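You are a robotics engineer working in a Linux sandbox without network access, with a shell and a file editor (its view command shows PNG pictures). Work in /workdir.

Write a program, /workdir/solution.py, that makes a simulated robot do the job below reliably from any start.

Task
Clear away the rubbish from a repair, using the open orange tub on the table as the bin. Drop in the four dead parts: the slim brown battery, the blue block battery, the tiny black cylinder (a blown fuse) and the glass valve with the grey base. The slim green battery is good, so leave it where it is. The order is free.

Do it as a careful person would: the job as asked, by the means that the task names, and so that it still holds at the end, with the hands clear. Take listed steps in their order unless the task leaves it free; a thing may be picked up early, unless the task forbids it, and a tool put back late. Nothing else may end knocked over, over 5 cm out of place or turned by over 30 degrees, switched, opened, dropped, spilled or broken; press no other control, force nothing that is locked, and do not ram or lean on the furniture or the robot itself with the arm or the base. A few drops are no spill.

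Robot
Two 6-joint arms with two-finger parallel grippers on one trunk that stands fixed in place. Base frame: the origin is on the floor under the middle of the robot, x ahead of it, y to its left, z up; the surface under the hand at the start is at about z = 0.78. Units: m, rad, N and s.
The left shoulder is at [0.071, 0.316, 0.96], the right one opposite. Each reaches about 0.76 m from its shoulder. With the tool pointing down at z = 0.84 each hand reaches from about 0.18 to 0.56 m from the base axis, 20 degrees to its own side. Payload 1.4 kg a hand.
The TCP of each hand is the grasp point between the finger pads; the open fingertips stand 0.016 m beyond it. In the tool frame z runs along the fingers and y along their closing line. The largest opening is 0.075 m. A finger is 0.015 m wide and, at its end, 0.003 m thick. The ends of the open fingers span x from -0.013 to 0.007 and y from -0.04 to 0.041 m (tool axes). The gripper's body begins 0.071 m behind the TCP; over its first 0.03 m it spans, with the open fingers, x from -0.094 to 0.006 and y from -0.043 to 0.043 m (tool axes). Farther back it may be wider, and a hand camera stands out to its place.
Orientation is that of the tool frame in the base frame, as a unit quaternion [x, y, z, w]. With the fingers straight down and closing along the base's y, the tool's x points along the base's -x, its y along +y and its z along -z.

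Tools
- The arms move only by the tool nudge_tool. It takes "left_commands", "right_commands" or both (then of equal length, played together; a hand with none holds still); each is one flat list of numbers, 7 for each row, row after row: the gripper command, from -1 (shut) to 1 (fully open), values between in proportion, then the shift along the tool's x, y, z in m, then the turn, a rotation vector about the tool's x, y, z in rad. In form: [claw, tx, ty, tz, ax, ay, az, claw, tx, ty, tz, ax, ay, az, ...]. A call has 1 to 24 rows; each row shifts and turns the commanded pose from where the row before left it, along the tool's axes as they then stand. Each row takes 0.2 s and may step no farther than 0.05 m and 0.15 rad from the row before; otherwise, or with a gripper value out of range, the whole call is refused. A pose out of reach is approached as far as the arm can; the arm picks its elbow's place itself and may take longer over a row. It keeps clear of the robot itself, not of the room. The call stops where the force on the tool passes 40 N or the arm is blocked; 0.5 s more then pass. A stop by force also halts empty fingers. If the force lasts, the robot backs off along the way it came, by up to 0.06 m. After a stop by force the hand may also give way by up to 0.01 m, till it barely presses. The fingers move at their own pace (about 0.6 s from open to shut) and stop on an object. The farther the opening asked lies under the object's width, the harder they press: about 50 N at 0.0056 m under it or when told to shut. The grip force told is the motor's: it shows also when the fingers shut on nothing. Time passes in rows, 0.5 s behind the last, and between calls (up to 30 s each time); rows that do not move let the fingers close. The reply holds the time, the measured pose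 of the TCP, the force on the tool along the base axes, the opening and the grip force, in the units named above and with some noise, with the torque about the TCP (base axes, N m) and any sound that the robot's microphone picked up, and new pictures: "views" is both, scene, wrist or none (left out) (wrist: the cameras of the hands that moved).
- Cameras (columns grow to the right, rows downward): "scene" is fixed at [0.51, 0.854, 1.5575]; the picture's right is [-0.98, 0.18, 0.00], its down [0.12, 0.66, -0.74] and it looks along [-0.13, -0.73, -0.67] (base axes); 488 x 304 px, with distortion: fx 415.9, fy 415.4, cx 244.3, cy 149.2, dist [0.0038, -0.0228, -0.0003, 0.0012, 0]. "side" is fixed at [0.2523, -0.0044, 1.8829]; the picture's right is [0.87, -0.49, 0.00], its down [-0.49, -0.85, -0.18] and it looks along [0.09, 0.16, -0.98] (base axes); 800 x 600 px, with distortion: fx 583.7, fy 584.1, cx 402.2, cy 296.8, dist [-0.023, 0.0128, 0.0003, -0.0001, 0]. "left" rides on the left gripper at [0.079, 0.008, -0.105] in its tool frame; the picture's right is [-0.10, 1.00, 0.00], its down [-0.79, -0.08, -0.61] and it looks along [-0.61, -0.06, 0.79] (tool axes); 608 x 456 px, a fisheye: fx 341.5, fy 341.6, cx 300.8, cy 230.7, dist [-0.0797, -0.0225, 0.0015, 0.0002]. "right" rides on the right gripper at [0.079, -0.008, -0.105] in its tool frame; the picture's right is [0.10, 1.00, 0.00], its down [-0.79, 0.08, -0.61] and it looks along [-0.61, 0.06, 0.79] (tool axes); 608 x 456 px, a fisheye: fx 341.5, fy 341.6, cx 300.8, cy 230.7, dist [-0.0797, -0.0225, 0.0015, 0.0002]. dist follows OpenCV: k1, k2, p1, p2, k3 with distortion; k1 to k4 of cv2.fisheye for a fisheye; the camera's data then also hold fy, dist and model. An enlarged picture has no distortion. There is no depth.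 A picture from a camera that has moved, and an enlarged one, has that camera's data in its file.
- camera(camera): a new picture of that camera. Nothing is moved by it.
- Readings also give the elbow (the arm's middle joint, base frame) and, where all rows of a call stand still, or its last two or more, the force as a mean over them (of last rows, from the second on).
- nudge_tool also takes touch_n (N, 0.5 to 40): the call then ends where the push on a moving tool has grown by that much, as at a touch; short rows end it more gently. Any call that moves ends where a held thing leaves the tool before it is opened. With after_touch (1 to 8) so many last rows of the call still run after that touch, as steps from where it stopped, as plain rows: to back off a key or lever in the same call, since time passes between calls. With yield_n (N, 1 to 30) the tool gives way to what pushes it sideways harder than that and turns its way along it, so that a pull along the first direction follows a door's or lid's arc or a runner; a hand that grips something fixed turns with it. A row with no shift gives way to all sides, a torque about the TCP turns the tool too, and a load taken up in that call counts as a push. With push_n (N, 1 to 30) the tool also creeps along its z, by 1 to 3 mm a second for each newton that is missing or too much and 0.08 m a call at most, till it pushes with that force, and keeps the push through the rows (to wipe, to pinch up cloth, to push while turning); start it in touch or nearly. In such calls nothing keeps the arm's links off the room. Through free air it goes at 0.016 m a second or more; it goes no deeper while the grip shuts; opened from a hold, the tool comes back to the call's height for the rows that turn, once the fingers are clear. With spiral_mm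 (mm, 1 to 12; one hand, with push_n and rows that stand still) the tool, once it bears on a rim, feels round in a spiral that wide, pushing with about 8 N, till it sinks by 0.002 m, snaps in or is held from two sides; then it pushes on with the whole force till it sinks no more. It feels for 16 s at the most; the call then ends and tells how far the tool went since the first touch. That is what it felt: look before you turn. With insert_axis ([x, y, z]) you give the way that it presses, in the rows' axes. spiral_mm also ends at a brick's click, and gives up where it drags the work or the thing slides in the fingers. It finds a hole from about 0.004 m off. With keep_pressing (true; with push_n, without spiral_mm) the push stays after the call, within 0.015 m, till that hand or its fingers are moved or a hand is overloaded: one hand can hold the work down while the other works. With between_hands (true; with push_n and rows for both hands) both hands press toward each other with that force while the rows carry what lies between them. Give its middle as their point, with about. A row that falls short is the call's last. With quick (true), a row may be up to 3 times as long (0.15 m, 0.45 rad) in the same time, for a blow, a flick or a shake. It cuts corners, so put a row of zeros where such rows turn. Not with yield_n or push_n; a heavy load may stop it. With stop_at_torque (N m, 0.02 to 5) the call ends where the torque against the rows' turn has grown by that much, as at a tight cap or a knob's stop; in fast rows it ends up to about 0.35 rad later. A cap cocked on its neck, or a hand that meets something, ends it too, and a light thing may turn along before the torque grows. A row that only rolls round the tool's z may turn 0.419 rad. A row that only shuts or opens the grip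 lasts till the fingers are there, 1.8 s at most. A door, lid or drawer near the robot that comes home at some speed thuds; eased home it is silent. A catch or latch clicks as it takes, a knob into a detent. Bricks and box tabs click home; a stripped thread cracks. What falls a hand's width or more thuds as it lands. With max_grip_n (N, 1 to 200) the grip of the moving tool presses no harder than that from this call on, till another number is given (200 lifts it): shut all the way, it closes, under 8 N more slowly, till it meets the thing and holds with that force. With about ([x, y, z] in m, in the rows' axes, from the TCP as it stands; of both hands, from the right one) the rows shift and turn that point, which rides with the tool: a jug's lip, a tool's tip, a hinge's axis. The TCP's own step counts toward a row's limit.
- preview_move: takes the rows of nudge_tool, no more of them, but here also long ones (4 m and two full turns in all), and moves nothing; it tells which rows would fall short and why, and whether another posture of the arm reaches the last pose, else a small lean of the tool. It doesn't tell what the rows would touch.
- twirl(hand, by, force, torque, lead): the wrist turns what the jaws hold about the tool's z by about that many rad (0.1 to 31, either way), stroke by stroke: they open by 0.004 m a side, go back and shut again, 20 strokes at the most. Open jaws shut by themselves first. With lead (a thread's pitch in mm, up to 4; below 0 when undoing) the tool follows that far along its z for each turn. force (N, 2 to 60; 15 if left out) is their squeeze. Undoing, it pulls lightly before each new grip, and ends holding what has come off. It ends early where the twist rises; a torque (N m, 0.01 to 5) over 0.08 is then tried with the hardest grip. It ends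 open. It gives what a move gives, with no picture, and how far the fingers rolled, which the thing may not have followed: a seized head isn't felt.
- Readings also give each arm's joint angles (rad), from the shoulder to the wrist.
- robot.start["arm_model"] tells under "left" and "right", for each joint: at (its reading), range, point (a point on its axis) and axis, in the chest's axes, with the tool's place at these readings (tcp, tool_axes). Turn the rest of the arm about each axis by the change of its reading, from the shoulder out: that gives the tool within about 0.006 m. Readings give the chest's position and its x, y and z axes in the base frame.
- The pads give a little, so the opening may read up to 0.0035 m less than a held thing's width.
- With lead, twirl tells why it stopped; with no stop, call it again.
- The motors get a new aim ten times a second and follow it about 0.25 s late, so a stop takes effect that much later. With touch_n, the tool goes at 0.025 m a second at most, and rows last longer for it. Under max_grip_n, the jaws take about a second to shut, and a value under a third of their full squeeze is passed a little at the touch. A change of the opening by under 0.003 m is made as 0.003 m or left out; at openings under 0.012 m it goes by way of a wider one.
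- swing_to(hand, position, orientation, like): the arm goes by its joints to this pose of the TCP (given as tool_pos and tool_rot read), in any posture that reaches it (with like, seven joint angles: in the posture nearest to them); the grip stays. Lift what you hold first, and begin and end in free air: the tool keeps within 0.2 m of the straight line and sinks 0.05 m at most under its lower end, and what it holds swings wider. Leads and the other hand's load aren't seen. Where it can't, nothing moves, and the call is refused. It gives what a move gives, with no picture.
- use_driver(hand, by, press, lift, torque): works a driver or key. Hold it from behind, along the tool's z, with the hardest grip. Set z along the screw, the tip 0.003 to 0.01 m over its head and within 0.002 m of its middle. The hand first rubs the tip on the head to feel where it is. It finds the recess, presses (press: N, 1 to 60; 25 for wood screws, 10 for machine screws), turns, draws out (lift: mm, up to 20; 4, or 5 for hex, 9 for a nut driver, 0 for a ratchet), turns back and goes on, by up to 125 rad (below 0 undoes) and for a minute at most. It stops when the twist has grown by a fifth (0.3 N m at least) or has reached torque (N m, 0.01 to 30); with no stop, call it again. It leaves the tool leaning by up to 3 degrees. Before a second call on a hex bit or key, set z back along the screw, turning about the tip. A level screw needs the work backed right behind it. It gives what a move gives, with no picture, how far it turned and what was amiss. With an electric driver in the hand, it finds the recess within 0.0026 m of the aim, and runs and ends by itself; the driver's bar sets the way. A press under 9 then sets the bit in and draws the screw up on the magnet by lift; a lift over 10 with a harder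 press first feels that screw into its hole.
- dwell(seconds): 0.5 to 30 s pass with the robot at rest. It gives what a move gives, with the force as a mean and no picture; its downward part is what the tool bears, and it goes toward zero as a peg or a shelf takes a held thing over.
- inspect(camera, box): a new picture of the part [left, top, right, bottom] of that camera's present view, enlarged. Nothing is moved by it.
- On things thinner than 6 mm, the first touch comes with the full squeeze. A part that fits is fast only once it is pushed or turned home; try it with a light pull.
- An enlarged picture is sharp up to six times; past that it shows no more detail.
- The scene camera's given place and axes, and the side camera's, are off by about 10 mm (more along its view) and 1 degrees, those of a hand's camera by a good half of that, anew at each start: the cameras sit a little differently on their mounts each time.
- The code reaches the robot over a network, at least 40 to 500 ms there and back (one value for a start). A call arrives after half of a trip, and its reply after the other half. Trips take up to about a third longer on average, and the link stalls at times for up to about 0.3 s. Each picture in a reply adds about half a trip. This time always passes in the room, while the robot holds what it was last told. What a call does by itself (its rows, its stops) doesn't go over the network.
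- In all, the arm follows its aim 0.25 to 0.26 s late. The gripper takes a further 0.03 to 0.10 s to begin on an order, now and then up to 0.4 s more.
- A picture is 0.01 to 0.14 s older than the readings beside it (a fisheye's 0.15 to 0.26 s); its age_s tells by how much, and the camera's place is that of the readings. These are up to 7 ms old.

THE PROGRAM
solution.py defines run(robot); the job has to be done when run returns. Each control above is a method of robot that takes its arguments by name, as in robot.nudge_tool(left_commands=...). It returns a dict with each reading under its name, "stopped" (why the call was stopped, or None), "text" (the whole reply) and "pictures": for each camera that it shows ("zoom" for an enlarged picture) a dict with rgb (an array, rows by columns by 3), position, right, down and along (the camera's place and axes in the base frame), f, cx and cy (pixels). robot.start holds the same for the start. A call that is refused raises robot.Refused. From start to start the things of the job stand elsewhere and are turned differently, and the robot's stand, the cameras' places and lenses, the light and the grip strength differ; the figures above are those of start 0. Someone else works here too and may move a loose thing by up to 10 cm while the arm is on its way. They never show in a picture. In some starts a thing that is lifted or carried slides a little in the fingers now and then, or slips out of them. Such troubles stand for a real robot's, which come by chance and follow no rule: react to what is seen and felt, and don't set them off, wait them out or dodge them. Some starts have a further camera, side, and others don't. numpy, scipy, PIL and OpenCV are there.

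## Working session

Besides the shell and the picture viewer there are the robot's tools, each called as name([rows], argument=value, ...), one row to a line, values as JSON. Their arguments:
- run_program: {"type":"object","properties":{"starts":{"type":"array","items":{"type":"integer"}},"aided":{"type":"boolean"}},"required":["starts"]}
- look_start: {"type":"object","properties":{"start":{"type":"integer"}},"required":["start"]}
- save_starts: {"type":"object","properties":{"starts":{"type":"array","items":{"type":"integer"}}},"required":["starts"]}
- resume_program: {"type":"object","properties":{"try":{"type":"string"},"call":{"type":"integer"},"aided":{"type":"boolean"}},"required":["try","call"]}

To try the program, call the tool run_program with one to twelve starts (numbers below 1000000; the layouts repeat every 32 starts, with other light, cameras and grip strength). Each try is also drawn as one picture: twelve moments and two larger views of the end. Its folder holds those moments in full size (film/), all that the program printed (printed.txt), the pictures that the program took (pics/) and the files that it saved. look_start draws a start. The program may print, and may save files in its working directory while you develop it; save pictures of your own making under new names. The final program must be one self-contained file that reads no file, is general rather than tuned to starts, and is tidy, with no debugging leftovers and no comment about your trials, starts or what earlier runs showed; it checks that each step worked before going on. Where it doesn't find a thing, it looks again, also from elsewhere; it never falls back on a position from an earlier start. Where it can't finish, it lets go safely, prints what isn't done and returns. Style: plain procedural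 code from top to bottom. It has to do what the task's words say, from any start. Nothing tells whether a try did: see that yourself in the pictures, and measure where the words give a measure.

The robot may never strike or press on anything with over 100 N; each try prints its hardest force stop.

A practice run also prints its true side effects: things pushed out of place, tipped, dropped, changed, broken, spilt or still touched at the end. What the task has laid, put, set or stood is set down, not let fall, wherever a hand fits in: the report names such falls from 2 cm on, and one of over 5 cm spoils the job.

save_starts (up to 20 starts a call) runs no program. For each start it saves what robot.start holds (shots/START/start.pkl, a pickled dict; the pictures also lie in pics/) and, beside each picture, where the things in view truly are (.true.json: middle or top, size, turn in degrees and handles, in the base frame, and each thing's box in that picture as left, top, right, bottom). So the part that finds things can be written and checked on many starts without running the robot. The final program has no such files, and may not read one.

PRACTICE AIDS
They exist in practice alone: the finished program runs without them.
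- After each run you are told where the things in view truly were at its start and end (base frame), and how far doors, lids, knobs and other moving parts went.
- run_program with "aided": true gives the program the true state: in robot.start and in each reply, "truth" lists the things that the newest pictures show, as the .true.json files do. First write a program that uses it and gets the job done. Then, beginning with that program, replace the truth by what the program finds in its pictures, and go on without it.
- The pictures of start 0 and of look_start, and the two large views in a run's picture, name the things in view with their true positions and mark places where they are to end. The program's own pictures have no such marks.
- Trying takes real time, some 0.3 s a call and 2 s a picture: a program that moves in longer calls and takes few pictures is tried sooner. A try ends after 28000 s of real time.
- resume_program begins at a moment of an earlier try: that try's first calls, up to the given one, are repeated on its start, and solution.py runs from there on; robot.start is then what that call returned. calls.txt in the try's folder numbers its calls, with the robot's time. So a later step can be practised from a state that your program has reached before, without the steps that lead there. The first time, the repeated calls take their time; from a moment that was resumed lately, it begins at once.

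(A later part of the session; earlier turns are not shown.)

View /workdir/dev/v.png

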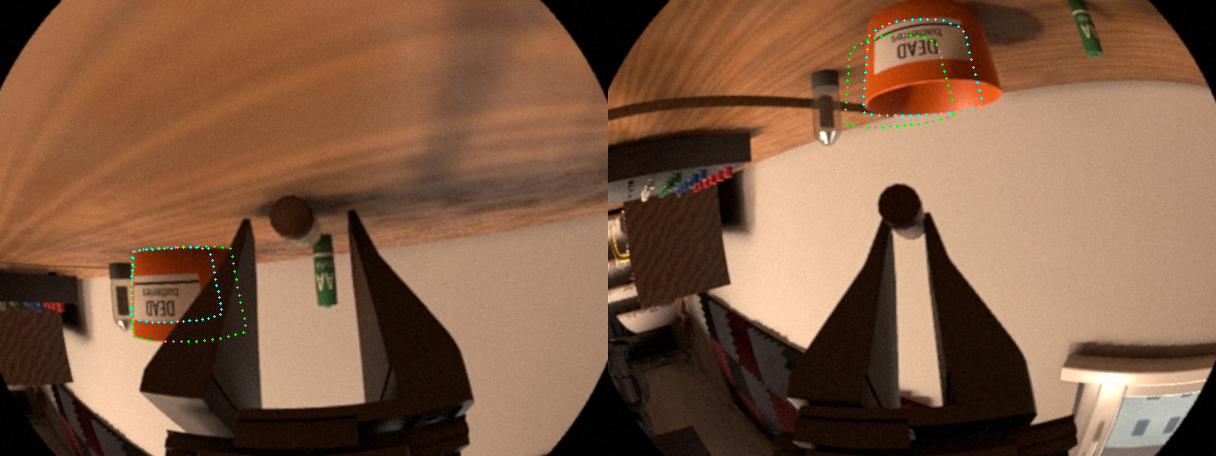

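```bash
cd /workdir; wc -l src/*.py; cat src/1_head.py src/2_*.py
```

```text
  137 src/1_head.py
  285 src/2_vision.py
  142 src/3_motion.py
  167 src/4_looking.py
  182 src/5_planning.py
  236 src/6_acting.py
 1149 total
"""Put the four dead parts of a repair into the orange tub and leave the rest as it is.

The hand cameras find the things by their outlines and colours. Every sighting also
corrects the model of the arms, whose readings are some degrees off. Each part is then
approached in steps with a look at each, gripped, carried over and let go low in the tub.
"""
from types import SimpleNamespace

import cv2
import numpy as np
from scipy.ndimage import maximum_filter, maximum_filter1d
from scipy.optimize import least_squares
from scipy.spatial.transform import Rotation


# ---------------------------------------------------------------- the things

def turned(*rings):
    """Points of a round body about z, from (radius, height) pairs."""
    angles = np.linspace(0, 2 * np.pi, 32, endpoint=False)
    return np.array([[r * np.cos(a), r * np.sin(a), z] for r, z in rings for a in angles])


def block(x, y, z):
    """Points on the edges of a box with these side lengths."""
    grid = np.mgrid[-2:3, -2:3, -2:3].reshape(3, -1).T
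    return grid[(abs(grid) == 2).sum(1) >= 2] * [x / 4, y / 4, z / 4]


TABLE = 0.78
UP = np.array([0, 0, 1.0])
TUB, TUNER, GOOD = 'tub', 'tuner', 'green battery'
BLOCK, FUSE, CELL, VALVE = 'blue block battery', 'fuse', 'brown battery', 'valve'
PARTS = [BLOCK, FUSE, CELL, VALVE]  # low ones first, while the fingers have room in the tub
SHAPES = {  # those that are easiest to tell come first
    TUB: turned((0.044, -0.035), (0.052, 0.035)),
    TUNER: block(0.099, 0.064, 0.020),
    GOOD: turned((0.0068, -0.0245), (0.0068, 0.024)),
    BLOCK: block(0.025, 0.044, 0.0165),
    VALVE: turned((0.015, -0.042), (0.015, -0.022), (0.0144, 0.027), (0.012, 0.032), (0.003, 0.0418)),
    FUSE: turned((0.0076, -0.0128), (0.0076, 0.0128)),
    CELL: turned((0.0068, -0.0245), (0.0068, 0.024)),
}
INSETS = {  # pieces with an outline of their own: the valve's base and its silver cap
    VALVE: [turned((0.015, -0.042), (0.015, -0.022)), turned((0.0115, 0.028), (0.0022, 0.039))],
}
BOXES = (BLOCK, TUNER)
CLARITY = {VALVE: 0.8, CELL: 0.85}  # glass, and brown on wood, show fainter outlines than the rest
HEAVINESS = {BLOCK: 1.5, FUSE: 0.5, CELL: 0.8, VALVE: 1.2}
SQUEEZE = {BLOCK: 25, FUSE: 20, CELL: 20, VALVE: 15}


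# ---------------------------------------------------------------- the arms

HANDS = {'left': 1, 'right': -1}
LINKS = np.array([0.264, 0.2522, 0.074])
ELBOW_OFFSET, SHOULDER_OFFSET = 0.2403, 0.02
WRIST_TO_TCP = np.array([0.044, 0, 0.1664])
JOINT_LOW = np.array([-2.0, -1.535, 0.45, -1.535, -1.535, -2.059])
JOINT_HIGH = np.array([2.0, 2.059, 3.054, 1.535, 1.535, 2.059])
DOWNWARD = np.diag([-1.0, 1, -1])
WIDEST = 0.075
ROBOT_PLATE = block(0.17, 0.76, 0.1) + [0.085, 0, 0.85]

# Joint angles of the right arm: out of the way, and two rounds of views over the table.
PARKED = [-1.0, 0.0, 1.6, 1.2, 0, 0]
SURVEYS = np.array([
    [[-0.3, 0.0, 1.6, 1.4, 0.3, -1.9], [0.3, -0.1, 1.6, 1.35, 0, 0],
     [1.0, -0.1, 1.7, 1.4, -0.4, 1.9], [0.55, 0.55, 0.95, 1.4, -0.35, 1.9]],
    [[0.3, 0.6, 0.87, 1.4, 0.3, -1.9], [0.9, 0.5, 1.1, 1.1, 0, 0],
     [0.4, -0.5, 2.1, 1.1, 0, 0], [0.0, 0.3, 1.3, 1.4, -0.3, 1.9]],
])


def turn(order, *angles):
    """Rotation matrices from turns about the named, moving axes."""
    angles = np.stack(np.broadcast_arrays(*angles), -1)
    flat = Rotation.from_euler(order, angles.reshape(-1, len(order))).as_matrix()
    return flat.reshape(angles.shape[:-1] + (3, 3))


def shoulder(hand):
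    return np.array([0.06, 0.3 * HANDS[hand], 0.96])


def link_angles(joints):
    """Angles of upper arm, forearm and wrist from the vertical."""
    return np.cumsum(joints[..., 1:4], -1) - [0, ELBOW_OFFSET, 0]


def pose_of(hand, joints):
    """Place and axes of the TCP at these joint angles."""
    swing, angles = joints[..., 0], link_angles(joints)
    reach = SHOULDER_OFFSET + np.sin(angles) @ LINKS
    wrist = np.stack([reach * np.cos(swing), reach * np.sin(swing), np.cos(angles) @ LINKS], -1)
    axes = turn('Z', swing) @ turn('YXZ', angles[..., 2] - np.pi, joints[..., 4], joints[..., 5]) @ DOWNWARD
    return shoulder(hand) + wrist + axes @ WRIST_TO_TCP, axes


def joints_for(hand, place, axes):
    """Joint angles for a pose of the TCP; out of reach, the elbow is beyond its range."""
    x, y, z = np.moveaxis(place - axes @ WRIST_TO_TCP - shoulder(hand), -1, 0)
    swing = np.arctan2(y, x)
    wrist = turn('Z', -swing) @ axes @ DOWNWARD
    pitch = -np.arctan2(wrist[..., 0, 2], wrist[..., 2, 2])
    lean = -np.arcsin(np.clip(wrist[..., 1, 2], -1, 1))
    roll = np.arctan2(wrist[..., 1, 0], wrist[..., 1, 1])
    upper, fore, last = LINKS
    out, up = np.hypot(x, y) - SHOULDER_OFFSET - last * np.sin(pitch), z + last * np.cos(pitch)
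    bend = np.arccos(np.clip((out ** 2 + up ** 2 - upper ** 2 - fore ** 2) / (2 * upper * fore), -1, 1))
    lift = np.arctan2(out, up) - np.arctan2(fore * np.sin(bend), upper + fore * np.cos(bend))
    elbow = bend + ELBOW_OFFSET
    return np.stack([swing, lift, elbow, np.pi - pitch - lift - elbow, lean, roll], -1)


def finger_points(side, opening):
    """Points on the surface of one finger, in the tool frame."""
    depths = np.linspace(0.0153, -0.064, 11)
    known = [-0.064, -0.055, -0.04, -0.02, 0, 0.016]
    backs = np.interp(depths, known, [-0.096, -0.096, -0.06, -0.038, -0.021, -0.005])
    thicknesses = np.interp(depths, known, [0.028, 0.026, 0.02, 0.012, 0.006, 0.003])
    return np.array([[x, side * (opening / 2 + y), z]
                     for z, back, thickness in zip(depths, backs, thicknesses)
                     for x in np.linspace(back, 0.006, 2 - int(back / 0.012))
                     for y in (0, thickness)])


def fingertip(side):
    return np.array([0.006, side * WIDEST / 2, 0.0153])


BODY = np.mgrid[-0.096:0.008:10j, -0.046:0.046:9j, -0.064:-0.064:1j].reshape(3, -1).T
CAMERA = np.mgrid[0.01:0.105:9j, -0.024:0.024:5j, -0.137:-0.105:2j].reshape(3, -1).T


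def hand_points(opening):
    return np.vstack([finger_points(1, opening), finger_points(-1, opening), BODY, CAMERA])
# ---------------------------------------------------------------- pictures

# The tones of a pixel are the logarithms of its green, of red over green and of blue over
# green. In red over green the wood shows neither grain nor shadows.
TONES = np.float32([[0, 1, 0], [1, -1, -1], [0, 0, 1]])
CLEAR_STEP = np.float32([0.45, 0.13, 0.3])
GLARE = 0.3  # pixels by which the brighter table eats into a thing's outline
MAP_STEP = 0.003
TABLE_MAP = np.dstack(np.broadcast_arrays(*np.mgrid[0.15:0.9:MAP_STEP, -0.7:0.7:MAP_STEP], TABLE + 0.015))


def ramp(value, start, end):
    """0 up to start, 1 from end on; the two may come in either order."""
    return np.clip((value - start) / (end - start), 0, 1)


def blur(image, sigma):
    return cv2.GaussianBlur(image, (0, 0), sigma)


def sample(image, pixels):
    """The image's values at these (column, row) places; zero outside it."""
    flat = pixels.reshape(-1, pixels.shape[-2], 2).astype(np.float32)
    return cv2.remap(image, flat, None, cv2.INTER_LINEAR).reshape(pixels.shape[:-1] + image.shape[2:])


def fisheye_radius(view, angle):
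    return angle * np.polyval([*view.dist[::-1], 1], angle ** 2)


def project(view, points):
    x, y, z = np.moveaxis((points - view.eye) @ view.axes, -1, 0)
    if view.dist is None:
        scale = 1 / np.maximum(z, 0.01)
    else:
        off = np.hypot(x, y) + 1e-9
        scale = fisheye_radius(view, np.minimum(np.arctan2(off, z), 1.3)) / off
    return view.centre + view.focal * np.stack([x * scale, y * scale], -1)


def ray(view, pixel):
    """Unit direction in which a pixel looks."""
    x, y = (pixel - view.centre) / view.focal
    z = 1.0
    if view.dist is not None:
        angles, off = np.linspace(0, 1.3, 200), np.hypot(x, y) + 1e-9
        z = off / np.tan(np.interp(off, fisheye_radius(view, angles), angles))
    return view.axes @ [x, y, z] / np.linalg.norm([x, y, z])


def on_table(view, direction, height):
    """Where a line of sight comes down to this height over the table."""
    return view.eye + direction * (TABLE + height - view.eye[2]) / min(direction[2], -0.001)


def pixels_per_metre(view, point):
    return np.linalg.norm(project(view, point + 0.001 * np.eye(3)) - project(view, point), 2) / 0.001


def silhouette(view, points, margin=0.0):
    """Mask of the pixels that a convex body covers, grown by a margin."""
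    mask = np.zeros(view.rgb.shape[:2], np.uint8)
    hull = cv2.convexHull(project(view, points).round().astype(np.int32))
    cv2.fillConvexPoly(mask, hull, 1)
    cv2.polylines(mask, [hull], True, 1, 1 + int(2 * margin * pixels_per_metre(view, points.mean(0))))
    return mask > 0


def against_wood(view, tones):
    """How each pixel's tones differ from those of the table's wood around it."""
    small = cv2.resize(tones, None, fx=0.125, fy=0.125, interpolation=cv2.INTER_AREA)
    woody = (abs(small[..., 1] - 0.45) < 0.2) & (abs(small[..., 2] + 0.5) < 0.35)
    wood = usual = np.median(small[woody], 0) if woody.sum() > 50 else np.float32([4.3, 0.45, -0.45])
    for tolerance in (0.12, 0.07):
        light, red, blue = np.moveaxis(small - wood, -1, 0)
        weight = np.float32((abs(red) < tolerance) & (abs(blue) < 0.3) & (light > -0.9))
        spread = view.focal[0] / 70
        wood = (blur(small * weight[..., None], spread) + 0.01 * usual) / (blur(weight, spread)[..., None] + 0.01)
    return np.moveaxis(tones - cv2.resize(wood, tones.shape[1::-1]), -1, 0)


def analyse(view):
    """Add maps of the edges and of each thing's colour to a view."""
    view.smooth = blur(np.float32(view.rgb), 1.0) + 6
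    tones = np.log(view.smooth) @ TONES
    dy, dx = np.gradient(tones / CLEAR_STEP, axis=(0, 1))
    xx, yy, xy = (blur((a * b).sum(-1), 1.0) for a, b in ((dx, dx), (dy, dy), (dx, dy)))
    coherent = np.hypot(xx - yy, 2 * xy) + 1e-9
    view.edges = np.dstack([xx - yy, 2 * xy]) * (ramp(np.sqrt(coherent), 0.05, 0.18) / coherent)[..., None]
    light, red, blue = against_wood(view, tones)
    view.odd = np.maximum(ramp(abs(red), 0.05, 0.11), ramp(light, -0.5, -0.9))
    orange = ramp(red, 0.18, 0.3) * ramp(light, -1.6, -1.3)
    cold = ramp(red, -0.33, -0.45)
    grey = ramp(red, -0.09, -0.15) * (1 - cold)
    brown = ramp(red, 0.03, 0.08) * ramp(red, 0.35, 0.25) * ramp(light, -0.1, -0.25) * ramp(light, -1.3, -1.0)
    view.colours = {
        TUB: orange,
        TUNER: orange,
        GOOD: cold * ramp(blue + 0.6 * red, 0.05, -0.05),
        BLOCK: cold * ramp(blue + 0.6 * red, 0.05, 0.15),
        FUSE: np.maximum(ramp(light, -0.7, -1.0) * ramp(red, 0.25, 0.1), grey * ramp(light, -0.15, -0.35)),
        CELL: np.maximum(brown, grey * ramp(light, 0.15, 0.35)),
        VALVE: grey * ramp(light, -0.9, -0.6) * ramp(light, 0.4, 0.15),
    }


# ---------------------------------------------------------------- finding things by their outlines

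def points_of(thing):
    return thing.centre + SHAPES[thing.name] @ thing.axes.T


def resting(name, place, posture, heading):
    """The thing on the table at this place. Posture 0 is as it is meant to rest, others are tipped over."""
    axes = turn('ZXY', heading, np.pi / 2 * (posture == 1), np.pi / 2 * (posture == 2))
    centre = np.array([place[0], place[1], TABLE - (SHAPES[name] @ axes[2]).min()])
    return SimpleNamespace(name=name, posture=posture, heading=heading, centre=centre, axes=axes)


def is_round(thing):
    """Whether the thing is the same at every heading."""
    return thing.name not in BOXES and thing.posture == 0


def outline(view, points, count=48):
    """Evenly spread points on a convex body's outline, and the outward normals in the picture."""
    pixels = project(view, points)
    hull = cv2.convexHull(np.float32(pixels), returnPoints=False)[:, 0]
    hull = np.append(hull, hull[0])
    length = np.append(0, np.cumsum(np.linalg.norm(np.diff(pixels[hull], axis=0), axis=1)))
    at = (np.arange(count) + 0.5) / count * length[-1]
    side = np.diff(pixels[hull], axis=0)[np.clip(np.searchsorted(length, at) - 1, 0, len(hull) - 2)]
    normals = side[:, ::-1] * [1, -1] / (np.linalg.norm(side, axis=1, keepdims=True) + 1e-9)
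    return np.stack([np.interp(at, length, column) for column in points[hull].T], -1), normals


def contours(view, name, centre, axes):
    """A thing's outline together with those of its insets."""
    lines = [outline(view, centre + SHAPES[name] @ axes.T, 64)]
    lines += [outline(view, centre + piece @ axes.T, 32) for piece in INSETS.get(name, [])]
    return map(np.vstack, zip(*lines))


def edge_support(edges, pixels, normals):
    """From -1 to 1: how clearly an edge runs along the outline at each of its pixels."""
    across, down = normals.T
    return (sample(edges, pixels) * np.stack([across ** 2 - down ** 2, 2 * across * down], -1)).sum(-1)


def shift_grid(reach, steps):
    return np.mgrid[-reach:reach:steps * 1j, -reach:reach:steps * 1j].reshape(2, -1).T


def slide(view, edges, odd, guess, reach, scales):
    """Slide a thing's outline over the picture. Gives the best agreement and where the thing then is."""
    rim, normals = contours(view, guess.name, guess.centre, guess.axes)
    middle = project(view, guess.centre)
    offsets = project(view, rim) - middle
    band = 0.35 * SHAPES[guess.name].max(0).min() * pixels_per_metre(view, guess.centre) * normals
    reach *= pixels_per_metre(view, guess.centre)
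    places = middle + shift_grid(reach, min(2 * int(reach / 2) + 3, 41))
    agreement = []
    for scale in scales:
        pixels = places[:, None] + offsets * scale
        agreement.append((edge_support(edges, pixels, normals)
                          + 0.5 * (sample(odd, pixels - band) - sample(odd, pixels + band))).mean(1))
    which, where = np.unravel_index(np.argmax(agreement), (len(scales), len(places)))
    distance = np.linalg.norm(guess.centre - view.eye) / scales[which]
    return agreement[which][where], view.eye + distance * ray(view, places[where])


def fit_outline(view, visible, guess, centre):
    """Draw the outline onto the nearest edges. Gives the sighting, with a score from 0 to 1."""
    shape, axes = SHAPES[guess.name], guess.axes
    size = np.ptp(project(view, centre + shape @ axes.T), axis=0).min()
    twist = np.zeros(3)
    stiffness = np.diag([1e-3] * 3 + [1 / 0.05, 1 / 0.05, 1 / 0.5]) ** 2
    for span in np.maximum(size * np.array([0.08, 0.05, 0.03, 0, 0]), [4, 3.5, 3, 2.5, 2.5]):
        rim, normals = contours(view, guess.name, centre, axes)
        pixels = project(view, rim)
        steps = np.arange(-span - 1.5, span + 1.51, 0.25)
        lines = pixels[:, None] + steps[:, None] * normals[:, None]
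        along = normals[:, None, ::-1] * [1, -1]
        profile = sum(sample(view.smooth, lines + k * along) for k in (-1.5, 0, 1.5)) + 1
        profile = profile / profile.mean(1, keepdims=True) @ TONES / CLEAR_STEP
        contrast = np.linalg.norm(profile[:, 12:] - profile[:, :-12], axis=2)
        peaks = ramp(contrast, 0.15, 0.7) * (contrast == maximum_filter1d(contrast, 7))
        merit = peaks * contrast ** 0.2 * np.exp(-0.5 * (steps[6:-6] / span) ** 2)
        error, strength = steps[6:-6][merit.argmax(1)] + GLARE, peaks[range(len(rim)), merit.argmax(1)]
        seen = sample(visible, lines).min(1) > 0.99
        weight = seen * strength / (1 + (2.5 * error / span) ** 2)
        moves = [*np.eye(3)] + [np.cross(axis, rim - centre) for axis in np.eye(3)]
        slopes = np.stack([((project(view, rim + 1e-4 * m) - pixels) * normals).sum(1) / 1e-4 for m in moves], 1)
        step = np.linalg.solve(slopes.T * weight @ slopes + stiffness,
                               slopes.T @ (weight * error) - stiffness @ np.append(np.zeros(3), twist))
        centre, twist = centre + step[:3], twist + step[3:]
        axes = Rotation.from_rotvec(twist).as_matrix() @ guess.axes
    inside = silhouette(view, centre + shape @ axes.T) & (visible > 0)
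    sighting = resting(guess.name, centre, guess.posture, guess.heading + twist[2])
    sighting.hand, sighting.joints, sighting.offset = view.hand, view.joints, (centre - view.eye) @ view.axes
    sighting.body, sighting.fit, sighting.score = centre + shape @ axes.T, 0.0, 0.0
    if seen.mean() > (0.3 if guess.name == TUB else 0.55) and inside.any():
        on_edge = (edge_support(view.edges, pixels, normals).clip(0) + strength * ramp(abs(error), 2.0, 0.7)) / 2
        afloat = abs(centre[2] - sighting.centre[2]) / np.linalg.norm(sighting.offset)
        sighting.fit = on_edge[seen].mean() * ramp(afloat, 0.2, 0.12)
        sighting.score = sighting.fit * ramp(view.colours[guess.name][inside].mean(), 0.05, 0.25)
    return sighting


def match(view, visible, guesses, reach, scales):
    """The best sighting within a reach of one of several guesses."""
    edges, odd = view.edges * visible[..., None], view.odd * visible + 0.5 * (1 - visible)
    guess = max(guesses, key=lambda guess: slide(view, edges, odd, guess, reach, [1])[0])
    return fit_outline(view, visible, guess, slide(view, edges, odd, guess, reach, scales)[1])


def islands(view, visible, name):
    """Pixels in the middle of the islands in the wood that could be this thing, the likeliest first."""
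    colour = view.colours[name] * visible
    land = colour > 0.5
    if name not in (TUB, TUNER):
        land = ((view.odd > 0.5) & (view.colours[TUB] < 0.5) & (visible > 0)) | ~view.clear
    land = cv2.morphologyEx(np.uint8(land), cv2.MORPH_CLOSE, np.ones((3, 3)))
    count, labels, stats, _ = cv2.connectedComponentsWithStats(land)
    rows, columns = np.indices(labels.shape)
    amount, row, column = (np.bincount(labels.ravel(), (colour * k).ravel(), count) for k in (1, rows, columns))
    size = np.sort(np.ptp(SHAPES[name], axis=0))
    found = []
    for k in np.nonzero(amount[1:] > 10)[0] + 1:
        pixel = np.array([column[k], row[k]]) / amount[k]
        place = on_table(view, ray(view, pixel), size[1] / 2)
        scale = pixels_per_metre(view, place)
        share = amount[k] / scale ** 2 / (size[0] * size[1])
        extent = stats[k, 2:4].max() / scale
        if 0.15 < place[0] < 0.9 and abs(place[1]) < 0.7 and share > 0.1 and size[0] / 2 < extent < size[2] + 0.06:
            found.append((min(share, 1) * amount[k] / stats[k, 4], pixel))
    return [pixel for _, pixel in sorted(found, key=lambda f: -f[0])[:3]]


def patches(view, visible, name):
    """Like islands, for a tall thing whose top may be seen against what lies beyond the table."""
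    pixels = project(view, TABLE_MAP)
    colour, wood = (sample(image * visible, pixels) for image in (view.colours[name], 1 - view.odd))
    spread = np.ptp(SHAPES[name], axis=0).mean() / 3.5 / MAP_STEP
    merit = (blur(colour, spread) - blur(colour, 3 * spread)) * blur(wood, 3 * spread)
    peaks = (merit == maximum_filter(merit, round(6 * spread))) & (merit > 0.13)
    return pixels[peaks][np.argsort(-merit[peaks])[:3]]


def stands_in_wood(view, visible, sighting):
    """From 0 to 1: whether the table round a sighting's foot is bare."""
    foot = sighting.body * [1, 1, 0] + UP * sighting.body[:, 2].min()
    shore = silhouette(view, foot, 0.008) & ~silhouette(view, sighting.body, 0.003) & (visible > 0)
    return ramp(view.odd[shore].mean() if shore.any() else 1, 0.45, 0.1)


def search(view, visible, name):
    """Sightings of a thing anywhere on the table and in any posture."""
    sightings = []
    for pixel in (patches if name == VALVE else islands)(view, visible, name):
        for posture in range(1 if name not in PARTS else 3 if name in BOXES else 2):
            level = resting(name, (0, 0), posture, 0)
            height = level.centre[2] - TABLE
            headings = [0] if is_round(level) else np.arange(0, np.pi * (2 if name == VALVE else 1), np.pi / 12)
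            guesses = [resting(name, on_table(view, ray(view, pixel), height), posture, h) for h in headings]
            sighting = match(view, visible, guesses, 0.4 * np.ptp(SHAPES[name]), (0.92, 1, 1.08))
            if name != TUB:
                sighting.score *= stands_in_wood(view, visible, sighting)
            sightings.append(sighting)
    return [sighting for sighting in sightings if sighting.score > 0.4]


def find_fingertip(views, side):
    """The pixel of an open fingertip, which is the same in all whole pictures of a hand's camera."""
    view = views[0]
    place, axes = view.tool
    finger = finger_points(side, WIDEST)
    rim, normals = outline(view, place + finger[finger[:, 2] > -0.001] @ axes.T, 96)
    pixels = project(view, rim)
    end = pixels[:, 1] < pixels[:, 1].min() + 0.6 * np.ptp(pixels[:, 1])
    shifts = shift_grid(40, 81)
    inner, outer = (pixels[end] + shifts[:, None] + k * normals[end] for k in (-1.2, 1.2))
    red = np.mean([v.smooth[..., 0] for v in views], 0)
    agreement = np.tanh((sample(red, outer) - sample(red, inner)) / 25).mean(1)
    return project(view, place + axes @ fingertip(side)) + shifts[agreement.argmax()]
```

```bash
cd /workdir; cat src/3_*.py
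```

```text
# ---------------------------------------------------------------- where the hands truly are
# A hand's errors are 15 numbers: offsets of the six joints, the give of three of them
# under the arm's weight, and the shift and turn of the camera on its mount.

LIKELY_ERRORS = np.array([0.02] * 3 + [0.04] * 3 + [0.02, 0.03, 0.1] + [0.004] * 3 + [0.01] * 3)


def joint_errors(errors, joints):
    levers = np.cumsum((np.sin(link_angles(joints)) * [0.264, 0.2522, 0.15])[..., ::-1], -1)[..., ::-1]
    return errors[:6] + (levers * errors[6:9]) @ np.eye(6)[1:4]


def camera_pose(job, hand, errors, joints):
    """The tool's place and axes and those of its camera, at these joint readings."""
    place, axes = pose_of(hand, joints + joint_errors(errors, joints))
    eye, view_axes = job.mounts[hand]
    return (place, axes, place + axes @ (eye + errors[9:12]),
            axes @ Rotation.from_rotvec(errors[12:]).as_matrix() @ view_axes)


def read_pose(job, hand):
    return np.array(job.readings[hand + '_tool_pos']), Rotation.from_quat(job.readings[hand + '_tool_rot']).as_matrix()


def true_pose(job, hand):
    return camera_pose(job, hand, job.errors[hand], joints_for(hand, *read_pose(job, hand)))[:2]


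def readings_for(job, hand, place, axes):
    """The joint readings at which the tool truly has this pose."""
    joints = joints_for(hand, place, axes)
    return joints - joint_errors(job.errors[hand], joints)


def calibrate(job):
    """Fit the hands' errors and the things' places to all sightings so far."""
    things = list({id(s.thing): s.thing for s in job.sightings}.values())
    index = {id(thing): k for k, thing in enumerate(things)}
    heights = [thing.centre[2] for thing in things]
    tables = {}
    for hand in HANDS:
        own = [s for s in job.sightings if s.hand == hand]
        tables[hand] = (np.reshape([s.joints for s in own], (-1, 6)), np.reshape([s.offset for s in own], (-1, 3)),
                        np.array([index[id(s.thing)] for s in own], int))

    def misfit(values):
        centres = np.column_stack([values[30:].reshape(-1, 2), heights])
        terms = [values[:30] / np.tile(LIKELY_ERRORS, 2)]
        for hand, errors in zip(HANDS, values[:30].reshape(2, 15)):
            place, axes, eye, view_axes = camera_pose(job, hand, errors, SURVEYS[0][0])
            for tip, direction in job.fingertips[hand]:
                terms.append(np.cross((place + axes @ tip - eye) @ view_axes, direction) / 0.0004)
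            joints, offsets, which = tables[hand]
            if len(which):
                _, _, eyes, view_axes = camera_pose(job, hand, errors, joints)
                expected = np.einsum('ni,nij->nj', centres[which] - eyes, view_axes)
                distance = np.linalg.norm(offsets, axis=1, keepdims=True)
                across = np.cross(expected, offsets / distance) / (0.0003 + 0.004 * distance)
                along = (np.linalg.norm(expected, axis=1, keepdims=True) / distance - 1) / 0.025
                both = np.hstack([across, along])
                terms.append((both / (1 + (both ** 2).sum(1, keepdims=True) / 4) ** 0.33).ravel())
        return np.concatenate(terms)

    start = np.concatenate([*job.errors.values(), *(thing.centre[:2] for thing in things)])
    values = least_squares(misfit, start, x_scale='jac', ftol=1e-3, max_nfev=30).x
    job.errors = dict(zip(HANDS, values[:30].reshape(2, 15)))
    for thing, place in zip(things, values[30:].reshape(-1, 2)):
        thing.centre[:2] = place


# ---------------------------------------------------------------- moving

def nudge(job, hand, rows, **options):
    """Play rows of shifts and turns, then rest. Gives the reason if the robot stopped early."""
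    claw = float(np.clip(2 * job.openings[hand] / WIDEST - 1, -1, 1))
    rows = [[claw, *map(float, row)] for row in [*rows, np.zeros(6)]]
    for first in range(0, len(rows), 24):
        commands = {hand + '_commands': sum(rows[first:first + 24], [])}
        job.readings = job.robot.nudge_tool(**commands, **options)
        if job.readings['stopped']:
            return job.readings['stopped']
    return None


def rows_along(places, axes):
    shifts = np.einsum('ni,nij->nj', np.diff(places, axis=0), axes[:-1])
    turns = Rotation.from_matrix(axes[:-1].transpose(0, 2, 1) @ axes[1:]).as_rotvec()
    return np.hstack([shifts, turns])


def travel(job, hand, joints, pace=0.04):
    """Go by the joints to these readings; a hand with a load is kept from dipping on the way."""
    start = joints_for(hand, *read_pose(job, hand))
    for count in range(2, 200):
        places, axes = pose_of(hand, np.linspace(start, joints, count))
        if job.load:
            lowest = places[:, 2] + (axes[:, 2] @ np.vstack([job.load.outline, job.load.points]).T).min(1)
            places[:, 2] += np.maximum(np.linspace(lowest[0], lowest[-1], count) - lowest, 0)
        rows = rows_along(places, axes)
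        if (np.linalg.norm(rows.reshape(-1, 2, 3), axis=2) < [pace, 3.3 * pace]).all():
            break
    return nudge(job, hand, rows)


def glide(job, hand, place, axes, pace=0.015):
    """Go in a straight line to a true pose."""
    start, start_axes = read_pose(job, hand)
    end, end_axes = pose_of(hand, readings_for(job, hand, place, axes))
    twist = Rotation.from_matrix(start_axes.T @ end_axes).as_rotvec()
    count = 2 + int(max(np.linalg.norm(end - start) / pace, np.linalg.norm(twist) / 0.1))
    turns = Rotation.from_rotvec(np.linspace(0 * twist, twist, count)).as_matrix()
    return nudge(job, hand, rows_along(np.linspace(start, end, count), start_axes @ turns))


def settle(job, hand, place, axes):
    """Glide to a pose in free air and make up for what the soft joints fall short. True unless stopped."""
    for _ in range(4):
        if glide(job, hand, place, axes):
            return False
        if np.linalg.norm(true_pose(job, hand)[0] - place) < 0.002:
            break
    return True


def creep(job, hand, place, axes):
    """Go down to a pose in short steps, till the hand is there or meets something. True if it got there."""
    start = true_pose(job, hand)[0]
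    length = np.linalg.norm(place - start)
    direction = (place - start) / length
    made, stalls = 0.0, 0
    while length - made > 0.0015 and stalls < 3:
        stopped = glide(job, hand, start + min(made + 0.007, length) * direction, axes)
        before, made = made, max(made, (true_pose(job, hand)[0] - start) @ direction)
        stalls = stalls + 1 if made - before < 0.0015 else 0
        if stopped or job.readings[hand + '_wrist_force'][2] > 8:
            break
    return length - made < 0.005


def own_side(hand, joints):
    """Joint angles given for the right arm, mirrored for the left one."""
    return np.array(joints) * ([-1, 1, 1, 1, -1, -1] if hand == 'left' else 1)
```

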